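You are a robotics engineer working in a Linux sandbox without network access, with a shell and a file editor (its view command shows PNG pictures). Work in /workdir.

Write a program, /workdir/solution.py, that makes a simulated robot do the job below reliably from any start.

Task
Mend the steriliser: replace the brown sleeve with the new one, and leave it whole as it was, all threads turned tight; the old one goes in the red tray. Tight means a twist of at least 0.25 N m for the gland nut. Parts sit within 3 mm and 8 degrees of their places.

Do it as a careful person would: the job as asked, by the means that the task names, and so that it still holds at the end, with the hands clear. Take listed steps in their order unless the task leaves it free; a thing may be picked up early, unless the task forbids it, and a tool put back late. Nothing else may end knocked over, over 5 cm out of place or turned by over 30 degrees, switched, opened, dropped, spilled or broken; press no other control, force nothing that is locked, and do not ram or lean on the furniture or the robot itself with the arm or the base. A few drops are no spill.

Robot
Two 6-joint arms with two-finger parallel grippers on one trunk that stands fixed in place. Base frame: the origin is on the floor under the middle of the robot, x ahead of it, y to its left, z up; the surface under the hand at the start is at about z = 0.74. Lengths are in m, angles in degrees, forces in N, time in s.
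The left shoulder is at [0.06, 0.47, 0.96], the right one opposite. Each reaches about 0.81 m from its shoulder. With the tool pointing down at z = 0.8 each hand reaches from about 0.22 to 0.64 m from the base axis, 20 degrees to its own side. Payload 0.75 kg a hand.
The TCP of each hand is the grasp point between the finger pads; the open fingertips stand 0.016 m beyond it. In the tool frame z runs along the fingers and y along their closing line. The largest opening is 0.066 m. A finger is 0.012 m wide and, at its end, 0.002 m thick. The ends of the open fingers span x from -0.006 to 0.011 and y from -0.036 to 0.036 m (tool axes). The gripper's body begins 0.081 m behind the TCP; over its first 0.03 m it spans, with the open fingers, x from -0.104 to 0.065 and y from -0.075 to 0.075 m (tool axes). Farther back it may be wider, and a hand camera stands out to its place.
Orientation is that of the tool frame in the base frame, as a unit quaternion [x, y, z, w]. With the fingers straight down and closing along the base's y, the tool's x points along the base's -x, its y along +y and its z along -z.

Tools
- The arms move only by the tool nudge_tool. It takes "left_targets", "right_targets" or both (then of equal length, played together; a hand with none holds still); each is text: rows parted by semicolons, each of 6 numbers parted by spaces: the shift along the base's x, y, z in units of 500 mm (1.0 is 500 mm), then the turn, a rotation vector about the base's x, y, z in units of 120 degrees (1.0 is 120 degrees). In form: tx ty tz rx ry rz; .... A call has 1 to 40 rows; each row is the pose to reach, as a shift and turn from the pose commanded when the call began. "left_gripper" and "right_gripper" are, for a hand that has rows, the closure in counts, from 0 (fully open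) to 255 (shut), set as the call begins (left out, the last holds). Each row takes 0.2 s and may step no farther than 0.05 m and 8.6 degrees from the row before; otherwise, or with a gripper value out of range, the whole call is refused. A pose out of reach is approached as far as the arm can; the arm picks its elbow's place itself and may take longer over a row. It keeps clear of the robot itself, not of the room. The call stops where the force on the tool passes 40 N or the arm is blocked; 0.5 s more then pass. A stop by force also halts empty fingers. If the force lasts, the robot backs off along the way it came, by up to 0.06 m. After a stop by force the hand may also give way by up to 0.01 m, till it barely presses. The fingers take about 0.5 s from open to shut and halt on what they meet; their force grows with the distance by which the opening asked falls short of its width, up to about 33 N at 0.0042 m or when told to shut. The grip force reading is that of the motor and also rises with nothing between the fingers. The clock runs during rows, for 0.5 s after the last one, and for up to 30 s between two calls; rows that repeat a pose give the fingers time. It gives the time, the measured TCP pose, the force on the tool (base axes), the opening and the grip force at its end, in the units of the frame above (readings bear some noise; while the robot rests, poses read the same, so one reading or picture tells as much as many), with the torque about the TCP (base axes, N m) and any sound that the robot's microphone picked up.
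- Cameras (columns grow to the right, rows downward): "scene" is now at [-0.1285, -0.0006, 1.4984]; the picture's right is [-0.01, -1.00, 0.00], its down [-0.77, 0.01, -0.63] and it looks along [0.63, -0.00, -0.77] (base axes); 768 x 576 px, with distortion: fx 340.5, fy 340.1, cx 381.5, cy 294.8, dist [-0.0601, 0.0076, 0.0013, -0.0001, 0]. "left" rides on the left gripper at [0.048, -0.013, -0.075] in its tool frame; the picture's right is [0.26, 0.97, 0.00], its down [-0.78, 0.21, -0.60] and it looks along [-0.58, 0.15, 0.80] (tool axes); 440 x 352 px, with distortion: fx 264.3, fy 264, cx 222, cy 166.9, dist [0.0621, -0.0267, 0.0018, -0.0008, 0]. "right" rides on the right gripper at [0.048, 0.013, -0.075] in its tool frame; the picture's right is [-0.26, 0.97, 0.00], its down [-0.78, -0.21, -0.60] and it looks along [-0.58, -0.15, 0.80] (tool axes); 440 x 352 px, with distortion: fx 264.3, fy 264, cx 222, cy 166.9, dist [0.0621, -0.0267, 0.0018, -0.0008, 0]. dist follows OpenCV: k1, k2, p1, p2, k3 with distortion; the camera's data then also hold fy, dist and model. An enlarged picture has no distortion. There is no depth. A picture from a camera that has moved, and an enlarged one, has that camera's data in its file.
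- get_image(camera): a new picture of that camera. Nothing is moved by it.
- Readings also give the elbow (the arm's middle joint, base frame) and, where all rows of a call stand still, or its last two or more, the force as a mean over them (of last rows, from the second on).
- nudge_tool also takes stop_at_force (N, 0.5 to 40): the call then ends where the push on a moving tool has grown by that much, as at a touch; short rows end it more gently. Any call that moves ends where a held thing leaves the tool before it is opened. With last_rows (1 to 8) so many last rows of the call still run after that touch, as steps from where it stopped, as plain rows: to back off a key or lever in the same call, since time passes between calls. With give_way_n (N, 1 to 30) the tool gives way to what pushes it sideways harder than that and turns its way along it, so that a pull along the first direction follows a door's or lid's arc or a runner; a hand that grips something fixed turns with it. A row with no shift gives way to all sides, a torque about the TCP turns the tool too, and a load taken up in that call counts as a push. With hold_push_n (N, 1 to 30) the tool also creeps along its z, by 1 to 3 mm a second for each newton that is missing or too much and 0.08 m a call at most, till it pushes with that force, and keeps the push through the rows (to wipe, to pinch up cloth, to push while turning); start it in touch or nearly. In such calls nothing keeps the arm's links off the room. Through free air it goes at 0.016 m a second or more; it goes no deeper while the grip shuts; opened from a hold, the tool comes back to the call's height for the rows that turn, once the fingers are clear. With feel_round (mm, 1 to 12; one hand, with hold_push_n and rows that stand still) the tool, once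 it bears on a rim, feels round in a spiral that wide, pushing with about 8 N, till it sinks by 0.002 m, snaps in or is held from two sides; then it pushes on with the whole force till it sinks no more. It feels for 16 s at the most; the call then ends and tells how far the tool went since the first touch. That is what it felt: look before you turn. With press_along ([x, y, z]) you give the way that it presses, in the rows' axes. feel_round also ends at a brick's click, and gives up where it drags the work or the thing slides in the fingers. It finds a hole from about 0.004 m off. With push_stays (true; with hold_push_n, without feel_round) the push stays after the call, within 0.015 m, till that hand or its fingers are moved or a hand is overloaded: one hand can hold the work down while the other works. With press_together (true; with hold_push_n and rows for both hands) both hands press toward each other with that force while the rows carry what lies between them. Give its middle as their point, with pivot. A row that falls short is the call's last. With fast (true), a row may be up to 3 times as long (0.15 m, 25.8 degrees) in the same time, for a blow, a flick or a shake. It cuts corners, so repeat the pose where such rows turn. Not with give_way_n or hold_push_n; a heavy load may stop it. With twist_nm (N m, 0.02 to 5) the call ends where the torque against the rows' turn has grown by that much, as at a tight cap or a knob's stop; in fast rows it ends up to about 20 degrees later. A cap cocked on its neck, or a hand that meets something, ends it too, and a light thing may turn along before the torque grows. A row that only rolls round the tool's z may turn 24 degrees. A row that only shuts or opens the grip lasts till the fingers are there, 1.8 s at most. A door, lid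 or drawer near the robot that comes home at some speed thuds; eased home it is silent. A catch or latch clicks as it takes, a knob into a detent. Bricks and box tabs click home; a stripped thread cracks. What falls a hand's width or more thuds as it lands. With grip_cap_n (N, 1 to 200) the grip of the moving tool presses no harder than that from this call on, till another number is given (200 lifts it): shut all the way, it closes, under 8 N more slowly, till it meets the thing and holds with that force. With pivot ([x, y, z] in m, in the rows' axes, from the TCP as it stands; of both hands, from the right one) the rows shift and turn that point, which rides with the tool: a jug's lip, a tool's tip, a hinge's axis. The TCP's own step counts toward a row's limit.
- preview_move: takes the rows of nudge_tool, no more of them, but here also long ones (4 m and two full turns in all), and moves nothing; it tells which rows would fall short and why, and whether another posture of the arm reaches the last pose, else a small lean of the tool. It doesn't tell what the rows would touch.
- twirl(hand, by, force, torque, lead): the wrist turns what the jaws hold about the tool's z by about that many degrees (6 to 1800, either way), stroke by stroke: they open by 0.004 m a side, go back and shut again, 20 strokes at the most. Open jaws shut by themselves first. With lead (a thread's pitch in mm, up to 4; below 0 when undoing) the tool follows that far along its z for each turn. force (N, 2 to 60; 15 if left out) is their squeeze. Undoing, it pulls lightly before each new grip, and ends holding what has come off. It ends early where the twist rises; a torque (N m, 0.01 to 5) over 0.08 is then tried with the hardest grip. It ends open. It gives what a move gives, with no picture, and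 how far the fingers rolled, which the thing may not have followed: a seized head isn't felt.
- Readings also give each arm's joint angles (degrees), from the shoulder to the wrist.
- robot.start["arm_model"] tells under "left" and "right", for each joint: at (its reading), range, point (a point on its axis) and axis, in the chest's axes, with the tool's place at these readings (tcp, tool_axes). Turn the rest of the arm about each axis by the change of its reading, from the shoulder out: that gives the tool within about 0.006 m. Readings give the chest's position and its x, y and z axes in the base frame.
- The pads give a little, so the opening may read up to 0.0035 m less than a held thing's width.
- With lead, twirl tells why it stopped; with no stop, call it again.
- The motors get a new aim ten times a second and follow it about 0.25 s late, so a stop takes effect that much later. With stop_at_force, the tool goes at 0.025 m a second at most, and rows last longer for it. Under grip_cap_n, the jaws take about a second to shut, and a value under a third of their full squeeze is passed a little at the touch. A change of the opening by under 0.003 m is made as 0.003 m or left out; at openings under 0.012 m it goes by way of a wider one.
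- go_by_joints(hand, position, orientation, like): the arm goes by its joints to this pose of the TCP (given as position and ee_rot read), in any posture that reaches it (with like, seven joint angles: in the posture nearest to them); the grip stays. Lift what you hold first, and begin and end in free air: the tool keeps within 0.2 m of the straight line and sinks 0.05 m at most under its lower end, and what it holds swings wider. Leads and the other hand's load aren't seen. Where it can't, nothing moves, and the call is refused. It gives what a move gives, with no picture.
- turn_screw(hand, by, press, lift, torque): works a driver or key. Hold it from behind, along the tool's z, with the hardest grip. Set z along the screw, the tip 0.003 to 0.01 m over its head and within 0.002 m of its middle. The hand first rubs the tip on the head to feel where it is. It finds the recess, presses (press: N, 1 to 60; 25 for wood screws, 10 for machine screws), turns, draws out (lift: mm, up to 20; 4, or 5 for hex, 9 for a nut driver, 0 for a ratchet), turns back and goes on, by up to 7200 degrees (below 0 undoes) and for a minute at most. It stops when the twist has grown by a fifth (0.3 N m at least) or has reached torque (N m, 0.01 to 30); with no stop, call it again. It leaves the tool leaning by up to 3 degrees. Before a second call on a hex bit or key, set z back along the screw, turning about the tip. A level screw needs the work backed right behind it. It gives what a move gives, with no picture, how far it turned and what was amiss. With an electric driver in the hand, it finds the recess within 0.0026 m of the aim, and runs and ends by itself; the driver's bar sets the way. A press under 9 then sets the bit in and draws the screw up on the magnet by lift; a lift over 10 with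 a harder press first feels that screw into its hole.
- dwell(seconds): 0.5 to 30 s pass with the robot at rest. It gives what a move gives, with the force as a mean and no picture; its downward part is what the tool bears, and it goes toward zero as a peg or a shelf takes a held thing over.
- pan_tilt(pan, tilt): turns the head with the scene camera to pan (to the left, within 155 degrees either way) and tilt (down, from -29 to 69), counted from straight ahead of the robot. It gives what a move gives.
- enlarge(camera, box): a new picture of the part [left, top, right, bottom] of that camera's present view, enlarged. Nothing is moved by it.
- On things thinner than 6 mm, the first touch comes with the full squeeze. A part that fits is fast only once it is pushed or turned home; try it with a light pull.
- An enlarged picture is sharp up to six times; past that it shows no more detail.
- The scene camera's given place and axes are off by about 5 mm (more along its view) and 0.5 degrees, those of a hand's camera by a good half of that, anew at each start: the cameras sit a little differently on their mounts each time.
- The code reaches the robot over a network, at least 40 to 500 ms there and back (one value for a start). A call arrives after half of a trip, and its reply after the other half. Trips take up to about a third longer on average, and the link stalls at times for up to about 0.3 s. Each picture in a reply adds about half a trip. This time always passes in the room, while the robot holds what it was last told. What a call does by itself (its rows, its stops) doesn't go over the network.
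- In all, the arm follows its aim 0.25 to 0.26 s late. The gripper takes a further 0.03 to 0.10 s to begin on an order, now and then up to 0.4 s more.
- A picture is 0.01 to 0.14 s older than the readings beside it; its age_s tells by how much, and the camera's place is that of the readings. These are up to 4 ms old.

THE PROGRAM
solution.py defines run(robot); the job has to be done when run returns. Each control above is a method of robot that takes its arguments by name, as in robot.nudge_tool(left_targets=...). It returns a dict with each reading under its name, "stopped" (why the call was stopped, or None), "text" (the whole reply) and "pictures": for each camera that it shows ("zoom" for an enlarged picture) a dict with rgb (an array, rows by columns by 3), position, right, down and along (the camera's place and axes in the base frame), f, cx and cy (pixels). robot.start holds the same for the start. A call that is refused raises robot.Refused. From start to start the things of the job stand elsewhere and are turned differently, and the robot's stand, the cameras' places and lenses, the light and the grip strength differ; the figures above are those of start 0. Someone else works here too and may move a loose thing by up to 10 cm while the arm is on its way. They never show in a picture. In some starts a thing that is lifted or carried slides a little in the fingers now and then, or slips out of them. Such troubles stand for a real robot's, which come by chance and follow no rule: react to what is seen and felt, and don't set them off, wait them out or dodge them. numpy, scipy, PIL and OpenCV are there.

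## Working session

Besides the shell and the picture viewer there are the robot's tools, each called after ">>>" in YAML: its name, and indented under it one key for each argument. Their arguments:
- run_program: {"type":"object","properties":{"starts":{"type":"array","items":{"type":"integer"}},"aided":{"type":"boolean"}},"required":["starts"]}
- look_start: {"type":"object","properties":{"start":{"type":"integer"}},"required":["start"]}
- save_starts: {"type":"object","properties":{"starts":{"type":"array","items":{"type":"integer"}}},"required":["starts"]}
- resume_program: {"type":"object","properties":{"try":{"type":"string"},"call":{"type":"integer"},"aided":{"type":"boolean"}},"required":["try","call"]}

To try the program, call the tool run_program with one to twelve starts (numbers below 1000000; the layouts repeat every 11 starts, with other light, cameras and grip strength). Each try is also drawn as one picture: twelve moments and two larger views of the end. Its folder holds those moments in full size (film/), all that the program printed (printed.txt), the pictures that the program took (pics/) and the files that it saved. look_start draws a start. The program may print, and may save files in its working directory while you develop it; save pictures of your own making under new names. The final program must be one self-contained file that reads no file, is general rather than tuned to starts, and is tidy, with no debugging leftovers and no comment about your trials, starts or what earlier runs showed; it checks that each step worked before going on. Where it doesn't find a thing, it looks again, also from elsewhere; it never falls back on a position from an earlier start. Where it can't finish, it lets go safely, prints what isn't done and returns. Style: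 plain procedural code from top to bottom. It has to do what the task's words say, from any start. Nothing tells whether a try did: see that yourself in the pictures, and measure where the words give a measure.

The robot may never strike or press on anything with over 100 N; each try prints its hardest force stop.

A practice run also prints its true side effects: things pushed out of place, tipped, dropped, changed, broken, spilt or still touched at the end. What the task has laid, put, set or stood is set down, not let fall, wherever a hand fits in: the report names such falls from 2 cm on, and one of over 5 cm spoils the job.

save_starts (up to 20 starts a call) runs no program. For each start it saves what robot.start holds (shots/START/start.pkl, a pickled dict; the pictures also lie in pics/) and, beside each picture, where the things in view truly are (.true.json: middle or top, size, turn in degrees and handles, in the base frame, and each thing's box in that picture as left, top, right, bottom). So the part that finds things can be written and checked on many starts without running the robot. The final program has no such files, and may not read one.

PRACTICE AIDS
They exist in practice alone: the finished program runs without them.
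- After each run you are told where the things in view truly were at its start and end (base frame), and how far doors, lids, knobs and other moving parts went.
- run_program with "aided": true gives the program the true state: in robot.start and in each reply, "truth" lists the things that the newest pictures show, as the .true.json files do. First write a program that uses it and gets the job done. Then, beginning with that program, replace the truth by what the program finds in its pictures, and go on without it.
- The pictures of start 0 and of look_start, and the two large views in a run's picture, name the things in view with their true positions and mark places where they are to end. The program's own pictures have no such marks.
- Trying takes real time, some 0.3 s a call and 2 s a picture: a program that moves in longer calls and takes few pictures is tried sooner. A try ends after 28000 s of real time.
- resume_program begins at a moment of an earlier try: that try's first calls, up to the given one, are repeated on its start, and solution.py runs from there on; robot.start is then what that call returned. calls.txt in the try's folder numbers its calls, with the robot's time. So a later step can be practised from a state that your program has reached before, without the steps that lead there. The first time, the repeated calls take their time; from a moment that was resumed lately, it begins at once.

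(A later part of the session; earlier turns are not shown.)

```bash
cd /workdir; grep -v "^  #" runs/029_start31/out.txt | cut -c1-200; grep -h "^settle" runs/028_start22/out.txt | sed -n 1,32p
```

```text
left 0.3 0.76 0.25 left hand would fall short: row 9, 10, 11, 12, 13, 14, 15, 16, 17, 18, 19, 20, 21, 22, 23, 24, 25, 26, 27, 28, 29, 30, 31, 32, 33, 34, 35, 36, 37, 38, 39 (row 9: the arm would meet 
left 0.3 0.8 0.23 left hand would fall short: row 13, 14, 15, 16, 17, 18, 19, 20, 21, 22, 23, 24, 25, 26, 27, 28, 29, 30, 31, 32, 33, 34, 35, 36, 37, 38, 39 (row 13: the arm would meet the robot's bod
left 0.3 0.9 None every row is in reach
left 0.3 1.0 None every row is in reach
left 0.22 0.76 0.25 left hand would fall short: row 9, 10, 11, 12, 13, 14, 15, 16, 17, 18, 19, 20, 21, 22, 23, 24, 25, 26, 27, 28, 29, 30, 31, 32, 33, 34, 35, 36, 37, 38, 39 (row 9: the arm would meet
left 0.22 0.8 0.23 left hand would fall short: row 13, 14, 15, 16, 17, 18, 19, 20, 21, 22, 23, 24, 25, 26, 27, 28, 29, 30, 31, 32, 33, 34, 35, 36, 37, 38, 39 (row 13: the arm would meet the robot's bo
left 0.22 0.9 None every row is in reach
left 0.22 1.0 None every row is in reach
left 0.15 0.76 0.25 left hand would fall short: row 9, 10, 11, 12, 13, 14, 15, 16, 17, 18, 19, 20, 21, 22, 23, 24, 25, 26, 27, 28, 29, 30, 31, 32, 33, 34, 35, 36, 37, 38, 39 (row 9: the arm would meet
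left 0.15 0.8 0.23 left hand would fall short: row 13, 14, 15, 16, 17, 18, 19, 20, 21, 22, 23, 24, 25, 26, 27, 28, 29, 30, 31, 32, 33, 34, 35, 36, 37, 38, 39 (row 13: the arm would meet the robot's bo
left 0.15 0.9 None every row is in reach
left 0.15 1.0 None every row is in reach
left 0.08 0.76 0.25 left hand would fall short: row 9, 10, 11, 12, 13, 14, 15, 16, 17, 18, 19, 20, 21, 22, 23, 24, 25, 26, 27, 28, 29, 30, 31, 32, 33, 34, 35, 36, 37, 38, 39 (row 9: the arm would meet
left 0.08 0.8 0.23 left hand would fall short: row 13, 14, 15, 16, 17, 18, 19, 20, 21, 22, 23, 24, 25, 26, 27, 28, 29, 30, 31, 32, 33, 34, 35, 36, 37, 38, 39 (row 13: the arm would meet the robot's bo
left 0.08 0.9 None every row is in reach
left 0.08 1.0 None every row is in reach
left 0 0.76 0.245 left hand would fall short: row 10, 11, 12, 13, 14, 15, 16, 17, 18, 19, 20, 21, 22, 23, 24, 25, 26, 27, 28, 29, 30, 31, 32, 33, 34, 35, 36, 37, 38, 39 (row 10: the arm would meet the
left 0 0.8 0.23 left hand would fall short: row 13, 14, 15, 16, 17, 18, 19, 20, 21, 22, 23, 24, 25, 26, 27, 28, 29, 30, 31, 32, 33, 34, 35, 36, 37, 38, 39 (row 13: the arm would meet the robot's body;
left 0 0.9 None every row is in reach
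left 0 1.0 None every row is in reach
left -0.06 0.76 0.245 left hand would fall short: row 10, 11, 12, 13, 14, 15, 16, 17, 18, 19, 20, 21, 22, 23, 24, 25, 26, 27, 28, 29, 30, 31, 32, 33, 34, 35, 36, 37, 38, 39 (row 10: the arm would meet
left -0.06 0.8 0.23 left hand would fall short: row 13, 14, 15, 16, 17, 18, 19, 20, 21, 22, 23, 24, 25, 26, 27, 28, 29, 30, 31, 32, 33, 34, 35, 36, 37, 38, 39 (row 13: the arm would meet the robot's b
left -0.06 0.9 None every row is in reach
left -0.06 1.0 0.29 left hand would fall short: row 1, 2, 3, 4, 5, 6, 7, 8, 9, 10, 11, 12 (row 1: the arm is stretched; short by 0.023 m and 4.0 degrees; another posture of the arm reaches the last po
right 0 0.76 0.245 right hand would fall short: row 10, 11, 12, 13, 14, 15, 16, 17, 18, 19, 20, 21, 22, 23, 24, 25, 26, 27, 28, 29, 30, 31, 32, 33, 34, 35, 36, 37, 38, 39 (row 10: the arm would meet t
right 0 0.8 0.23 right hand would fall short: row 13, 14, 15, 16, 17, 18, 19, 20, 21, 22, 23, 24, 25, 26, 27, 28, 29, 30, 31, 32, 33, 34, 35, 36, 37, 38, 39 (row 13: the arm would meet the robot's bod
right 0 0.9 None every row is in reach
right 0 1.0 None every row is in reach
right -0.15 0.76 0.25 right hand would fall short: row 9, 10, 11, 12, 13, 14, 15, 16, 17, 18, 19, 20, 21, 22, 23, 24, 25, 26, 27, 28, 29, 30, 31, 32, 33, 34, 35, 36, 37, 38, 39 (row 9: the arm would m
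right -0.15 0.8 0.23 right hand would fall short: row 13, 14, 15, 16, 17, 18, 19, 20, 21, 22, 23, 24, 25, 26, 27, 28, 29, 30, 31, 32, 33, 34, 35, 36, 37, 38, 39 (row 13: the arm would meet the robot's
right -0.15 0.9 None every row is in reach
right -0.15 1.0 None every row is in reach
right -0.25 0.76 0.25 right hand would fall short: row 9, 10, 11, 12, 13, 14, 15, 16, 17, 18, 19, 20, 21, 22, 23, 24, 25, 26, 27, 28, 29, 30, 31, 32, 33, 34, 35, 36, 37, 38, 39 (row 9: the arm would m
right -0.25 0.8 0.23 right hand would fall short: row 13, 14, 15, 16, 17, 18, 19, 20, 21, 22, 23, 24, 25, 26, 27, 28, 29, 30, 31, 32, 33, 34, 35, 36, 37, 38, 39 (row 13: the arm would meet the robot's
right -0.25 0.9 None every row is in reach
right -0.25 1.0 None every row is in reach
settle right [ 0.36 -1.05  2.9 ] [ 0.01 -0.18  0.11] [-0.11 -1.53 -0.57  0.08  0.13 -0.05] 1.0329
settle right [0.3  1.59 3.01] [ 0.35 -0.43  0.27] [-0.06 -1.63 -0.65  0.04  0.04 -0.13] 1.1127
settle right [-1.61 -0.85 -1.63] [-0.33  0.19 -0.27] [ 0.   -1.68 -0.42 -0.03  0.05  0.07] 1.1507
settle right [ 0.23 -0.   -1.22] [-0.03  0.02 -0.  ] [-0.06 -1.36 -0.33  0.06 -0.08 -0.06] 1.2157
settle right [ 0.97 -0.15  1.03] [ 0.18  0.11 -0.02] [ 0.02 -1.27 -0.34 -0.19 -0.11  0.14] 1.004
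settle right [ 0.53 -0.16  0.76] [ 0.13 -0.11 -0.06] [ 0.   -1.3  -0.33 -0.26 -0.15  0.21] 1.004
settle right [-0.83  1.44  0.42] [0.16 0.16 0.15] [-0.04 -1.55 -0.39 -0.06 -0.14  0.06] 1.0505
settle right [ 0.36  0.65 -0.55] [-0.02 -0.28  0.12] [ 0.01 -1.52 -0.36 -0.23 -0.25  0.11] 1.0737
settle right [ 0.16  0.78 -0.46] [ 0.05 -0.05  0.35] [-0.01 -1.48 -0.36 -0.08 -0.36 -0.14] 1.1028
settle right [0.08 1.41 8.26] [ 0.58 -0.41 -0.13] [ 0.01 -1.7  -0.54  0.05  0.14  0.01] 0.9932
settle right [0.51 0.37 0.26] [-0.07 -0.11 -0.25] [ 0.02 -1.58 -0.8  -0.01  0.26  0.14] 0.8967
settle right [-0.19 -1.27 -5.65] [-0.25 -0.12  0.  ] [ 0.02 -1.58 -0.8  -0.01  0.26  0.14] 0.8967
settle right [0.22 0.44 1.71] [ 0.27 -0.23 -0.2 ] [ 0.03 -1.73 -0.67 -0.01  0.11  0.25] 1.0189
settle right [ 0.56 -1.7   1.47] [ 0.24 -0.12  0.  ] [ 0.03 -1.73 -0.67 -0.01  0.11  0.25] 1.0189
settle right [ 0.26 -0.14  1.79] [ 0.12 -0.13  0.07] [ 0.01 -1.84 -0.63 -0.02  0.1   0.2 ] 1.1048
settle right [-1.48 -0.56 -1.36] [-0.06  0.06  0.  ] [ 0.01 -1.84 -0.63 -0.02  0.1   0.2 ] 1.1048
settle right [ 1.04  0.11 -2.47] [-0.05  0.06 -0.05] [-0.02 -1.63 -0.8  -0.02  0.09  0.19] 0.937
settle right [-1.38 -1.21 -6.9 ] [-0.65  0.5   0.1 ] [ 0.   -1.47 -0.44 -0.04 -0.01  0.16] 1.0649
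settle right [  6.55 -13.01  -5.05] [-1.49  0.41  0.  ] [-0.01 -1.54 -0.61  0.04  0.08  0.13] 1.0094
settle right [ 8.59 -8.95 -6.3 ] [-0.83 -0.15 -1.16] [-0.51 -1.44 -0.2  -0.3  -0.17  0.19] 0.9289
settle right [ 8.06 -8.26 -6.29] [-0.94 -0.18 -0.7 ] [-0.96 -1.25  0.05 -0.67 -0.31  0.07] 1.0791
settle right [ 1.96  1.29 12.37] [ 0.58 -0.84 -0.37] [-0.04 -1.8  -0.56  0.08  0.18  0.04] 1.1432
settle right [ 0.04  0.04 -1.01] [-0.05 -0.05  0.21] [-0.03 -1.79 -0.48  0.05  0.09 -0.05] 1.1372
settle right [-1.23 -0.81 -4.77] [-0.64  0.17  0.  ] [-0.03 -1.79 -0.48  0.05  0.09 -0.05] 1.1372
settle right [-0.46  0.72 -1.21] [-0.04 -0.06  0.1 ] [ 0.02 -1.78 -0.38  0.02 -0.03 -0.05] 1.144
settle right [-0.36  0.52 -1.21] [-0.04 -0.05  0.1 ] [ 0.07 -1.78 -0.27 -0.01 -0.15 -0.05] 1.144
settle right [ 1.92 -5.17 -9.67] [-0.37  0.49  0.  ] [ 0.07 -1.78 -0.27 -0.01 -0.15 -0.05] 1.144
settle right [ 3.58 -5.77 -6.69] [-0.67  0.29 -0.42] [-0.21 -1.52 -0.13 -0.18 -0.24 -0.12] 1.3575
settle right [ 3.37 -5.69 -6.44] [-0.7   0.51 -0.56] [-0.51 -1.15 -0.21 -0.3  -0.11 -0.13] 1.6
settle right [1.35 1.21 8.96] [ 0.53 -0.76 -0.02] [ 0.02 -1.56 -0.1  -0.07 -0.22  0.1 ] 1.3207
settle right [-0.3   0.47 -0.82] [0.06 0.06 0.04] [ 0.03 -1.54 -0.07 -0.03 -0.27  0.09] 1.3021
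settle right [-1.47  0.27 -3.07] [-0.48 -0.17  0.  ] [ 0.03 -1.54 -0.07 -0.03 -0.27  0.09] 1.3021
```

```bash
cd /workdir && wc -l src/*.py && cat build.py && cat src/p1_geom.py src/p2_shapes.py
```

```text
   55 src/dbg.py
  220 src/p1_geom.py
  255 src/p2_shapes.py
  188 src/p3_vision.py
  200 src/p4_motion.py
  166 src/p5_survey.py
  239 src/p6_find.py
  324 src/p7_handle.py
   70 src/p8_job.py
 1717 total
import sys,glob,pickle,zlib,base64,re
# build.py [main.py [checkpoint.pkl]] | build.py final
parts=''.join(open(f).read() for f in sorted(glob.glob('/workdir/src/p[0-9]*.py')))
if sys.argv[1]=='final':
    out=''.join(l for l in parts.splitlines(True) if '#dbg' not in l)
else:
    out=parts+open('/workdir/src/dbg.py').read()
    if len(sys.argv)>2:
        st,calls,C=pickle.load(open(sys.argv[2],'rb'))
        for k in st:
            if isinstance(k,tuple) and k[0]=='lens' and hasattr(st[k]['rgb'],'shape'): st[k]['rgb']=st[k]['rgb'].shape
        out+='\nBLOB=%r\n'%base64.b64encode(zlib.compress(pickle.dumps((st,calls,C)))).decode(); print('resume at call',calls)
    out+='\n'+open(sys.argv[1]).read()
open('/workdir/solution.py','w').write(out); compile(out,'s','exec')
"""Replace the sleeve of a UV steriliser with two camera-guided arms.

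All poses are 4x4 matrices in the board frame: the origin lies on the work
board under the steriliser's axis, x points away from the robot, z points up.
"""
from functools import lru_cache
from itertools import product

import cv2
import numpy as np
from scipy.optimize import least_squares
from scipy.spatial import ConvexHull
from scipy.spatial.transform import Rotation

HANDS = ("left", "right")
JOINTS = [0, 1, 3, 4, 5, 6]
UP = np.array([0.0, 0.0, 1.0])
LEVER = np.array([1, 1, 1, 0.15, 0.15, 0.15])     # weighs turns against shifts
BOARD_HEIGHT = 0.75

S = {}      # all that the program has measured so far


class Trouble(Exception):
    """A step did not work or did not check out."""


# ------------------------------------------------------------------ geometry

def unit(v):
    return v / np.maximum(np.linalg.norm(v, axis=-1, keepdims=True), 1e-12)


def norm(v):
    return float(np.linalg.norm(v))


def rot(vector):
    return cv2.Rodrigues(np.asarray(vector, float))[0]


def rotvec(R):
    return Rotation.from_matrix(R[:3, :3]).as_rotvec()


def pose(p=(0, 0, 0), R=None):
    T = np.eye(4)
    T[:3, 3] = p
    if R is not None:
        T[:3, :3] = R
    return T


def small(x):
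    """The pose made of a shift x[:3] and a rotation vector x[3:]."""
    return pose(x[:3], rot(x[3:6]))


def inv(T):
    return pose(-T[:3, :3].T @ T[:3, 3], T[:3, :3].T)


def carry(T, points):
    return np.asarray(points) @ T[:3, :3].T + T[:3, 3]


def raised(T, height):
    return pose((0, 0, height)) @ T


def backed(T, distance):
    return T @ pose((0, 0, -distance))


def spun(T, degrees):
    return T @ pose(R=rot(UP * np.radians(degrees)))


def gap(A, B):
    """Shift and rotation vector, in the outer frame, that lead from A to B."""
    return np.r_[B[:3, 3] - A[:3, 3], rotvec(B[:3, :3] @ A[:3, :3].T)]


def between(A, B, share):
    g = gap(A, B) * share
    return pose(A[:3, 3] + g[:3], rot(g[3:]) @ A[:3, :3])


def squared_up(R):
    u, _, vt = np.linalg.svd(np.asarray(R, float))
    return u @ vt


def pointing(yaw, pitch, roll=0.0):
    """Tool axes: pitch 0 points down, pitch 90 points level along yaw."""
    lean = Rotation.from_euler("ZY", [yaw, -pitch], degrees=True).as_matrix()
    return lean @ np.diag([-1.0, 1.0, -1.0]) @ rot(UP * np.radians(roll))


def swing(a, b):
    """The shortest rotation that takes direction a to direction b."""
    axis = np.cross(a, b)
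    return rot(unit(axis) * np.arctan2(norm(axis), np.dot(a, b)))


def laid_along(T, P):
    """Pose P, turned about its own axis so as to differ least from T."""
    return pose(P[:3, 3], swing(T[:3, 2], P[:3, 2]) @ T[:3, :3])


def tilt(T):
    return float(np.degrees(np.arccos(np.clip(T[2, 2], -1, 1))))


def heading(v):
    return float(np.degrees(np.arctan2(v[1], v[0])))


# ---------------------------------------------------------------- kinematics

def read_arm_models(start):
    chest = pose(start["chest position"], squared_up(np.array(start["chest axes"]).T))
    for hand in HANDS:
        m = start["arm_model"][hand]
        S[hand] = dict(
            zero=np.radians(np.array(m["at"])[JOINTS]),
            limits=np.radians(np.array(m["range"])[JOINTS]),
            points=carry(chest, np.array(m["point"])[JOINTS]),
            axes=unit(np.array(m["axis"])[JOINTS]) @ chest[:3, :3].T,
            tool=chest @ pose(m["tcp"], squared_up(np.array(m["tool_axes"]).T)),
            offsets=np.zeros(6), mount=np.zeros(6), stand=np.zeros(6), sightings=[],
            slack=np.radians([0.13, 1.0, 0.35, 0.05, 0.08, 0.1]), sag=np.zeros(6), holds=None)
    take_reading(start)
    for hand in HANDS:
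        S[hand]["aim"] = joints(hand)


def chain(hand, q):
    """Tool pose (base frame) and Jacobian for joint angles q."""
    arm = S[hand]
    T, axes, points = np.eye(4), [], []
    for axis, point, angle in zip(arm["axes"], arm["points"], q - arm["zero"]):
        axes.append(T[:3, :3] @ axis)
        points.append(carry(T, point))
        R = rot(axis * angle)
        T = T @ pose(point - R @ point, R)
    T = T @ arm["tool"]
    axes = np.array(axes)
    return T, np.vstack([np.cross(axes, T[:3, 3] - np.array(points)).T, axes.T])


def take_reading(reply):
    """Note a reply; the joint angles are sharpened by the finer reading of the tool."""
    S["reading"] = reply
    for hand in HANDS:
        q = np.radians(np.array(reply[hand + "_joint angles"])[JOINTS])
        read = pose(reply[hand + "_position"], Rotation.from_quat(reply[hand + "_ee_rot"]).as_matrix())
        T, J = chain(hand, q)
        J, error = J * LEVER[:, None], gap(T, read) * LEVER
        S[hand].update(q=q + np.linalg.solve(J.T @ J + np.eye(6) * 3e-4, J.T @ error), read=read)


def joints(hand):
    return S[hand]["q"]


def footing(hand):
    """The base frame as this arm's calibration places it."""
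    return small(S[hand]["stand"]) @ S["board"]


def true_pose(hand, q):
    return footing(hand) @ chain(hand, q + S[hand]["offsets"])[0]


def tool(hand):
    return true_pose(hand, joints(hand))


def solve(hand, target, q):
    """Joint readings near q that put the tool truly at target, or None."""
    arm = S[hand]
    goal = inv(footing(hand)) @ target
    for _ in range(40):
        T, J = chain(hand, q + arm["offsets"])
        error, J = gap(T, goal) * LEVER, J * LEVER[:, None]
        if norm(error) < 2e-5:
            low, high = (arm["limits"] + np.radians([3, -3])).T
            bent = min(q[2], q[2] + arm["offsets"][2]) > np.radians(17)
            return q if bent and (q > low).all() and (q < high).all() else None
        step = np.linalg.solve(J.T @ J + np.eye(6) * 2e-6, J.T @ error)
        q = q + step * min(1.0, 0.35 / np.abs(step).max())
    return None


def posture(hand, target):
    """The posture with the elbow up and the wrist bent forward that reaches target, or None."""
    arm = S[hand]
    goal = inv(footing(hand)) @ target
    wrist = goal[:3, 3] - 0.2 * goal[:3, 2]
    if norm(wrist - arm["points"][1]) > 0.615:
        return None
    waist = np.radians(heading(wrist - arm["points"][1])) * np.sign(arm["axes"][0][2])
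    q = np.array([waist, 0.2, 1.4, 0.0, 0.0, 0.0])
    axes = chain(hand, q)[1][3:].T
    along = np.sign(axes[3] @ chain(hand, q)[0][:3, 2]) * axes[3]
    bend = np.cross(along, goal[:3, 2])
    q[4] = np.arctan2(norm(bend), along @ goal[:3, 2])
    q[3] = np.arctan2(np.cross(axes[4], bend) @ axes[3], axes[4] @ bend)
    T, J = chain(hand, q)
    q[5] = gap(T, goal)[3:] @ J[3:, 5]
    return solve(hand, target, q)


def shoulder(hand):
    return carry(S["board"], S[hand]["points"][1])


def reach_heading(hand, point):
    return heading(np.asarray(point) - shoulder(hand))


# -------------------------------------------------------------------- shapes
# A shape lists solid drums (x, y, radius, low, high), circles (x, y, radius,
# height), drums whose outline shows, rings (x, y, radius, height, thickness),
# straight edges and convex solids. A part's origin is the middle of its foot.

def shape_of(**lists):
    return dict(dict(drums=[], circles=[], outlines=[], rings=[], lines=[], hulls=[]), **lists)


def turned(drums, circles=(), outlines=None, rings=(), at=(0.0, 0.0)):
    lists = dict(drums=drums, circles=circles, outlines=drums if outlines is None else outlines, rings=rings)
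    return shape_of(**{key: [at + item for item in items] for key, items in lists.items()})


def faces(corners):
    return np.unique(ConvexHull(np.array(corners)).equations.round(7), axis=0)


def box(xs, ys, zs):
    return [[x, y, z] for x in xs for y in ys for z in zs]


def block(x, half_x, half_y, low, high, corner):
    lines = []
    for s in (1, -1):
        lines.append(([x + s * half_x, corner - half_y, high], [x + s * half_x, half_y - corner, high]))
        lines.append(([x - half_x + corner, s * half_y, high], [x + half_x - corner, s * half_y, high]))
    return shape_of(lines=lines, hulls=[faces(box((x - half_x, x + half_x), (-half_y, half_y), (low, high)))])


def joined(*shapes):
    return {key: sum((s[key] for s in shapes), []) for key in shapes[0]}


LAMP_CUP = (-0.075, 0.175)
TRAY_OFFSET = (-0.030, -0.195)
TABLE = -0.01
TRAY_FLOOR = 0.004

SLEEVE = turned([(0.0065, 0, 0.005), (0.0115, 0.005, 0.146)], [(0.0065, 0), (0.0115, 0.005), (0.0115, 0.146)],
                [(0.0115, 0.006, 0.124), (0.0115, 0.132, 0.145)], [(0.0135, 0.128, 0.0022)])
SHAPES = {
    "board": joined(
        block(-0.045, 0.1495, 0.2495, TABLE, 0.0, 0.015),
        turned([(0.018, 0, 0.059)], [(0.018, 0), (0.0117, 0.059)], at=LAMP_CUP),
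        turned([(0.018, 0, 0.059)], [(0.018, 0), (0.0118, 0.059)], at=(0.015, 0.150)),
        turned([(0.018, 0, 0.016)], outlines=[], at=(0.0, -0.11)),
        turned([(0.018, 0, 0.016)], outlines=[], at=(-0.08, -0.11))),
    "chamber": joined(
        block(0, 0.0492, 0.0643, 0.0, 0.0112, 0.004),
        turned([(0.025, 0.012, 0.124), (0.018, 0.124, 0.143)],
               [(0.025, 0.012), (0.025, 0.124), (0.018, 0.128), (0.0172, 0.145), (0.014, 0.145), (0.0125, 0.143)],
               [(0.025, 0.016, 0.122), (0.018, 0.129, 0.143)]),
        turned([(0.008, 0.1, 0.11)], outlines=[], at=(0.0, 0.043))),
    "tray": dict(block(0, 0.0992, 0.0443, 0.0, 0.029, 0.01), hulls=[]),
    "old sleeve": SLEEVE,
    "new sleeve": SLEEVE,
    "nut": turned([(0.0226, 0, 0.017), (0.0167, 0.017, 0.025)], [(0.0226, 0), (0.0226, 0.017), (0.0128, 0.026)]),
    "lamp": turned([(0.0075, 0.003, 0.132), (0.014, 0.132, 0.148)],
                   [(0.0045, 0), (0.0075, 0.003), (0.0075, 0.010), (0.014, 0.1325), (0.0135, 0.148)]),
    "cover": turned([(0.021, 0, 0.031)], [(0.021, 0), (0.019, 0.033)]),
}
# Height of each part's foot when it is fitted to the chamber.
SEATS = {"old sleeve": 0.019, "new sleeve": 0.019, "nut": 0.137, "lamp": 0.033, "cover": 0.154}
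# Greatest radius and length of each part.
SIZES = {"old sleeve": (0.0155, 0.146), "new sleeve": (0.0155, 0.146), "nut": (0.0225, 0.026),
         "lamp": (0.014, 0.148), "cover": (0.021, 0.033), "chamber": (0.065, 0.187), "tray": (0.11, 0.03)}
IN_CUP = pose(LAMP_CUP + (0.0,))
# How each part is held: its width, the opening beforehand, the height of the pads on it,
# how far beyond the TCP that is, and the angles between fingers and axis, the best first.
SLEEVE_GRIP = dict(width=0.0215, open=0.05, height=0.141, depth=0.007, angles=(40, 30, 50, 60, 75, 90))
GRIPS = {"old sleeve": SLEEVE_GRIP, "new sleeve": SLEEVE_GRIP,
         "lamp": dict(width=0.0266, open=0.05, height=0.140, depth=0.009, angles=(40, 30, 50, 60, 75, 90)),
         "nut": dict(width=0.044, open=0.064, height=0.0115, depth=0.006, angles=(0, 20, 35)),
         "cover": dict(width=0.0405, open=0.064, height=0.017, depth=0.005, angles=(10, 0, 20, 35))}


def finger_corners(opening):
    return [[[x, s * (opening / 2 + y), z] for z, xs, ys in (
        (0.016, (-0.006, 0.007), (0, 0.003)), (-0.040, (-0.033, 0.029), (0.012, 0.034)),
        (-0.081, (-0.022, 0.022), (0, 0.034))) for x in xs for y in ys] for s in (1, -1)]


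# Corner points (tool frame) of the gripper's body, its bracket, its camera and the wrist.
BODY = [box((-0.04, 0.04), (-0.075, 0.075), (-0.081, -0.15)), box((-0.104, 0), (-0.04, 0.04), (-0.081, -0.14)),
        box((0, 0.068), (-0.04, 0.04), (-0.062, -0.12)), box((-0.045, 0.045), (-0.045, 0.045), (-0.15, -0.25))]
BODY_HULLS = [faces(corners) for corners in BODY]
HAND_SKIN = np.vstack([np.random.default_rng(0).dirichlet([0.15] * len(corners), 80) @ corners
                       for corners in BODY + finger_corners(0.05)])


@lru_cache(None)
def finger_hulls(opening):
    return [faces(corners) for corners in finger_corners(max(opening, 0.0))]


def hidden(points, eye, shape):
    """Which points the shape's solids hide from the eye (all in its frame)."""
    sight = eye - points
    out = np.zeros(len(points), bool)
    skin = 0.0003
    for x, y, radius, low, high in shape["drums"]:
        p, d = points[:, :2] - (x, y), sight[:, :2]
        a, b = (d * d).sum(1) + 1e-15, (p * d).sum(1)
        square = b * b - a * ((p * p).sum(1) - (radius - skin) ** 2)
        root = np.sqrt(np.maximum(square, 0))
        ends = (np.array([[low + skin], [high - skin]]) - points[:, 2]) / (sight[:, 2] + 1e-12)
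        enter = np.maximum(np.maximum((-b - root) / a, ends.min(0)), 0)
        leave = np.minimum(np.minimum((-b + root) / a, ends.max(0)), 1)
        out |= (square > 0) & (enter < leave)
    for planes in shape["hulls"]:
        slope = sight @ planes[:, :3].T + 1e-12
        cut = -(points @ planes[:, :3].T + planes[:, 3] + skin) / slope
        out |= np.where(slope < 0, cut, 0).max(1).clip(0) < np.where(slope > 0, cut, 1).min(1).clip(max=1)
    return out


def line_points(a, b, spacing):
    a, b = np.array(a), np.array(b)
    n = int(np.clip(norm(b - a) / spacing, 2, 60))
    return a + (b - a) * (np.arange(n)[:, None] + 0.5) / n, np.tile(unit(b - a), (n, 1))


def circle_points(x, y, radius, height, spacing):
    t = np.linspace(0, 2 * np.pi, int(np.clip(7 * radius / spacing, 12, 90)), endpoint=False)
    return np.c_[x + radius * np.cos(t), y + radius * np.sin(t), 0 * t + height], np.c_[-np.sin(t), np.cos(t), 0 * t]


def edges(shape, eye, spacing):
    """Points on the shape's edges that the eye sees, and the edges' directions."""
    found = [line_points(a, b, spacing) for a, b in shape["lines"]]
    found += [circle_points(*circle, spacing) for circle in shape["circles"]]
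    for x, y, radius, low, high in shape["outlines"]:
        to_eye = np.r_[eye[:2] - (x, y), 0]
        k = min(radius / max(norm(to_eye), 1e-6), 0.99)
        for s in (1, -1):
            foot = radius * (k * unit(to_eye) + s * np.sqrt(1 - k * k) * np.cross(UP, unit(to_eye))) + (x, y, 0)
            found.append(line_points(foot + UP * low, foot + UP * high, spacing))
    for x, y, radius, height, thickness in shape["rings"]:
        points, tangents = circle_points(x, y, radius, height, spacing)
        across = thickness * unit(np.cross(tangents, eye - points))
        found += [(points + across, tangents), (points - across, tangents)]
    points, tangents = (np.vstack(column) for column in zip(*found))
    seen = ~hidden(points, eye, shape)
    return points[seen], tangents[seen]


def skin_points(shape):
    """Points all over what stands out of a shape."""
    found = [line_points(a, b, 0.008) for a, b in shape["lines"] if a[2] > 0]
    for x, y, radius, low, high in shape["drums"]:
        heights = np.linspace(low, high, int((high - low) / 0.012) + 2)
        found += [circle_points(x, y, radius, z, 0.008) for z in heights] + [circle_points(x, y, 0.005, high, 1)]
    return np.vstack([points for points, _ in found])


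SKINS = {name: skin_points(shape) for name, shape in SHAPES.items()}


# ------------------------------------------------------------ where things are
# Each known thing rides on a parent: a hand, another thing, or the room (None).

def frame(name):
    if name is None:
        return np.eye(4)
    if name in HANDS:
        return tool(name)
    parent, P = S["things"][name]
    return frame(parent) @ P


def note(name, parent, T):
    S["things"][name] = (parent, inv(frame(parent)) @ T)


def seat(name):
    return frame("chamber") @ pose(UP * SEATS[name])


def mislay(name):
    """A part has left the fingers: it may have dropped into the chamber or the cup."""
    foot = frame(name)[:3, 3]
    del S["things"][name]
    for parent, P in (("chamber", seat(name)), ("board", IN_CUP)):
        if norm((foot - P[:3, 3])[:2]) < 0.025:
            note(name, parent, P)


def parent_of(name):
    return S["things"][name][0] if name in S["things"] else "unknown"


def riders(name):
    return [rider for rider, (parent, _) in S["things"].items() if parent == name]


def family(name):
    return [name] + [member for rider in riders(name) for member in family(rider)]


def other(hand):
    return HANDS[1 - HANDS.index(hand)]


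def load(hand):
    """The name of what the hand holds, or None."""
    return next(iter(riders(hand)), None)


def at_rest(but=()):
    return [name for name in S["things"] if name not in but and parent_of(name) not in HANDS]


def placed(names, origin=None):
    return [(SHAPES[name], inv(frame(origin)) @ frame(name)) for name in names]


def obstacles(but=(), hands=()):
    return np.vstack([carry(frame(name), SKINS[name]) for name in at_rest(but)]
                     + [carry(tool(hand), HAND_SKIN) for hand in hands]
                     + [carry(frame(name), SKINS[name]) for hand in hands for name in riders(hand)])


def ends(name, P=None):
    return carry(frame(name) if P is None else P, [(0, 0, 0), (0, 0, SIZES[name][1])])


def ground(points):
    """Height of the surface under these points."""
    points = np.asarray(points, float)
    height = np.full(points.shape[:-1], TABLE)
    for name, middle, half, top in (("board", (-0.045, 0), (0.15, 0.25), 0.0),
                                    ("tray", (0, 0), (0.1, 0.045), TRAY_FLOOR),
                                    ("chamber", (0, 0), (0.05, 0.065), 0.012)):
        P = frame(name)
        height = np.where((np.abs(carry(inv(P), points)[..., :2] - middle) < half).all(-1), top + P[2, 3], height)
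    return height


def hand_room(T, width, points):
    """How far a hand at T keeps off the points and the ground; the fingers may come 12 mm closer."""
    local, rooms = carry(inv(T), points), []
    for hulls, corners, spare in ((finger_hulls(width), finger_corners(width), 0.012), (BODY_HULLS, BODY, 0)):
        corners = carry(T, np.vstack(corners))
        rooms += [(local @ planes[:, :3].T + planes[:, 3]).max(1).min() + spare for planes in hulls]
        rooms.append((corners[:, 2] - ground(corners)).min() + spare)
    return min(rooms)


def part_room(name, P, points):
    """How far a part at P keeps off the points."""
    (radius, length), local = SIZES[name], carry(inv(P), points)
    return np.maximum(np.hypot(*local[:, :2].T) - radius, np.abs(local[:, 2] - length / 2) - length / 2).min()
```

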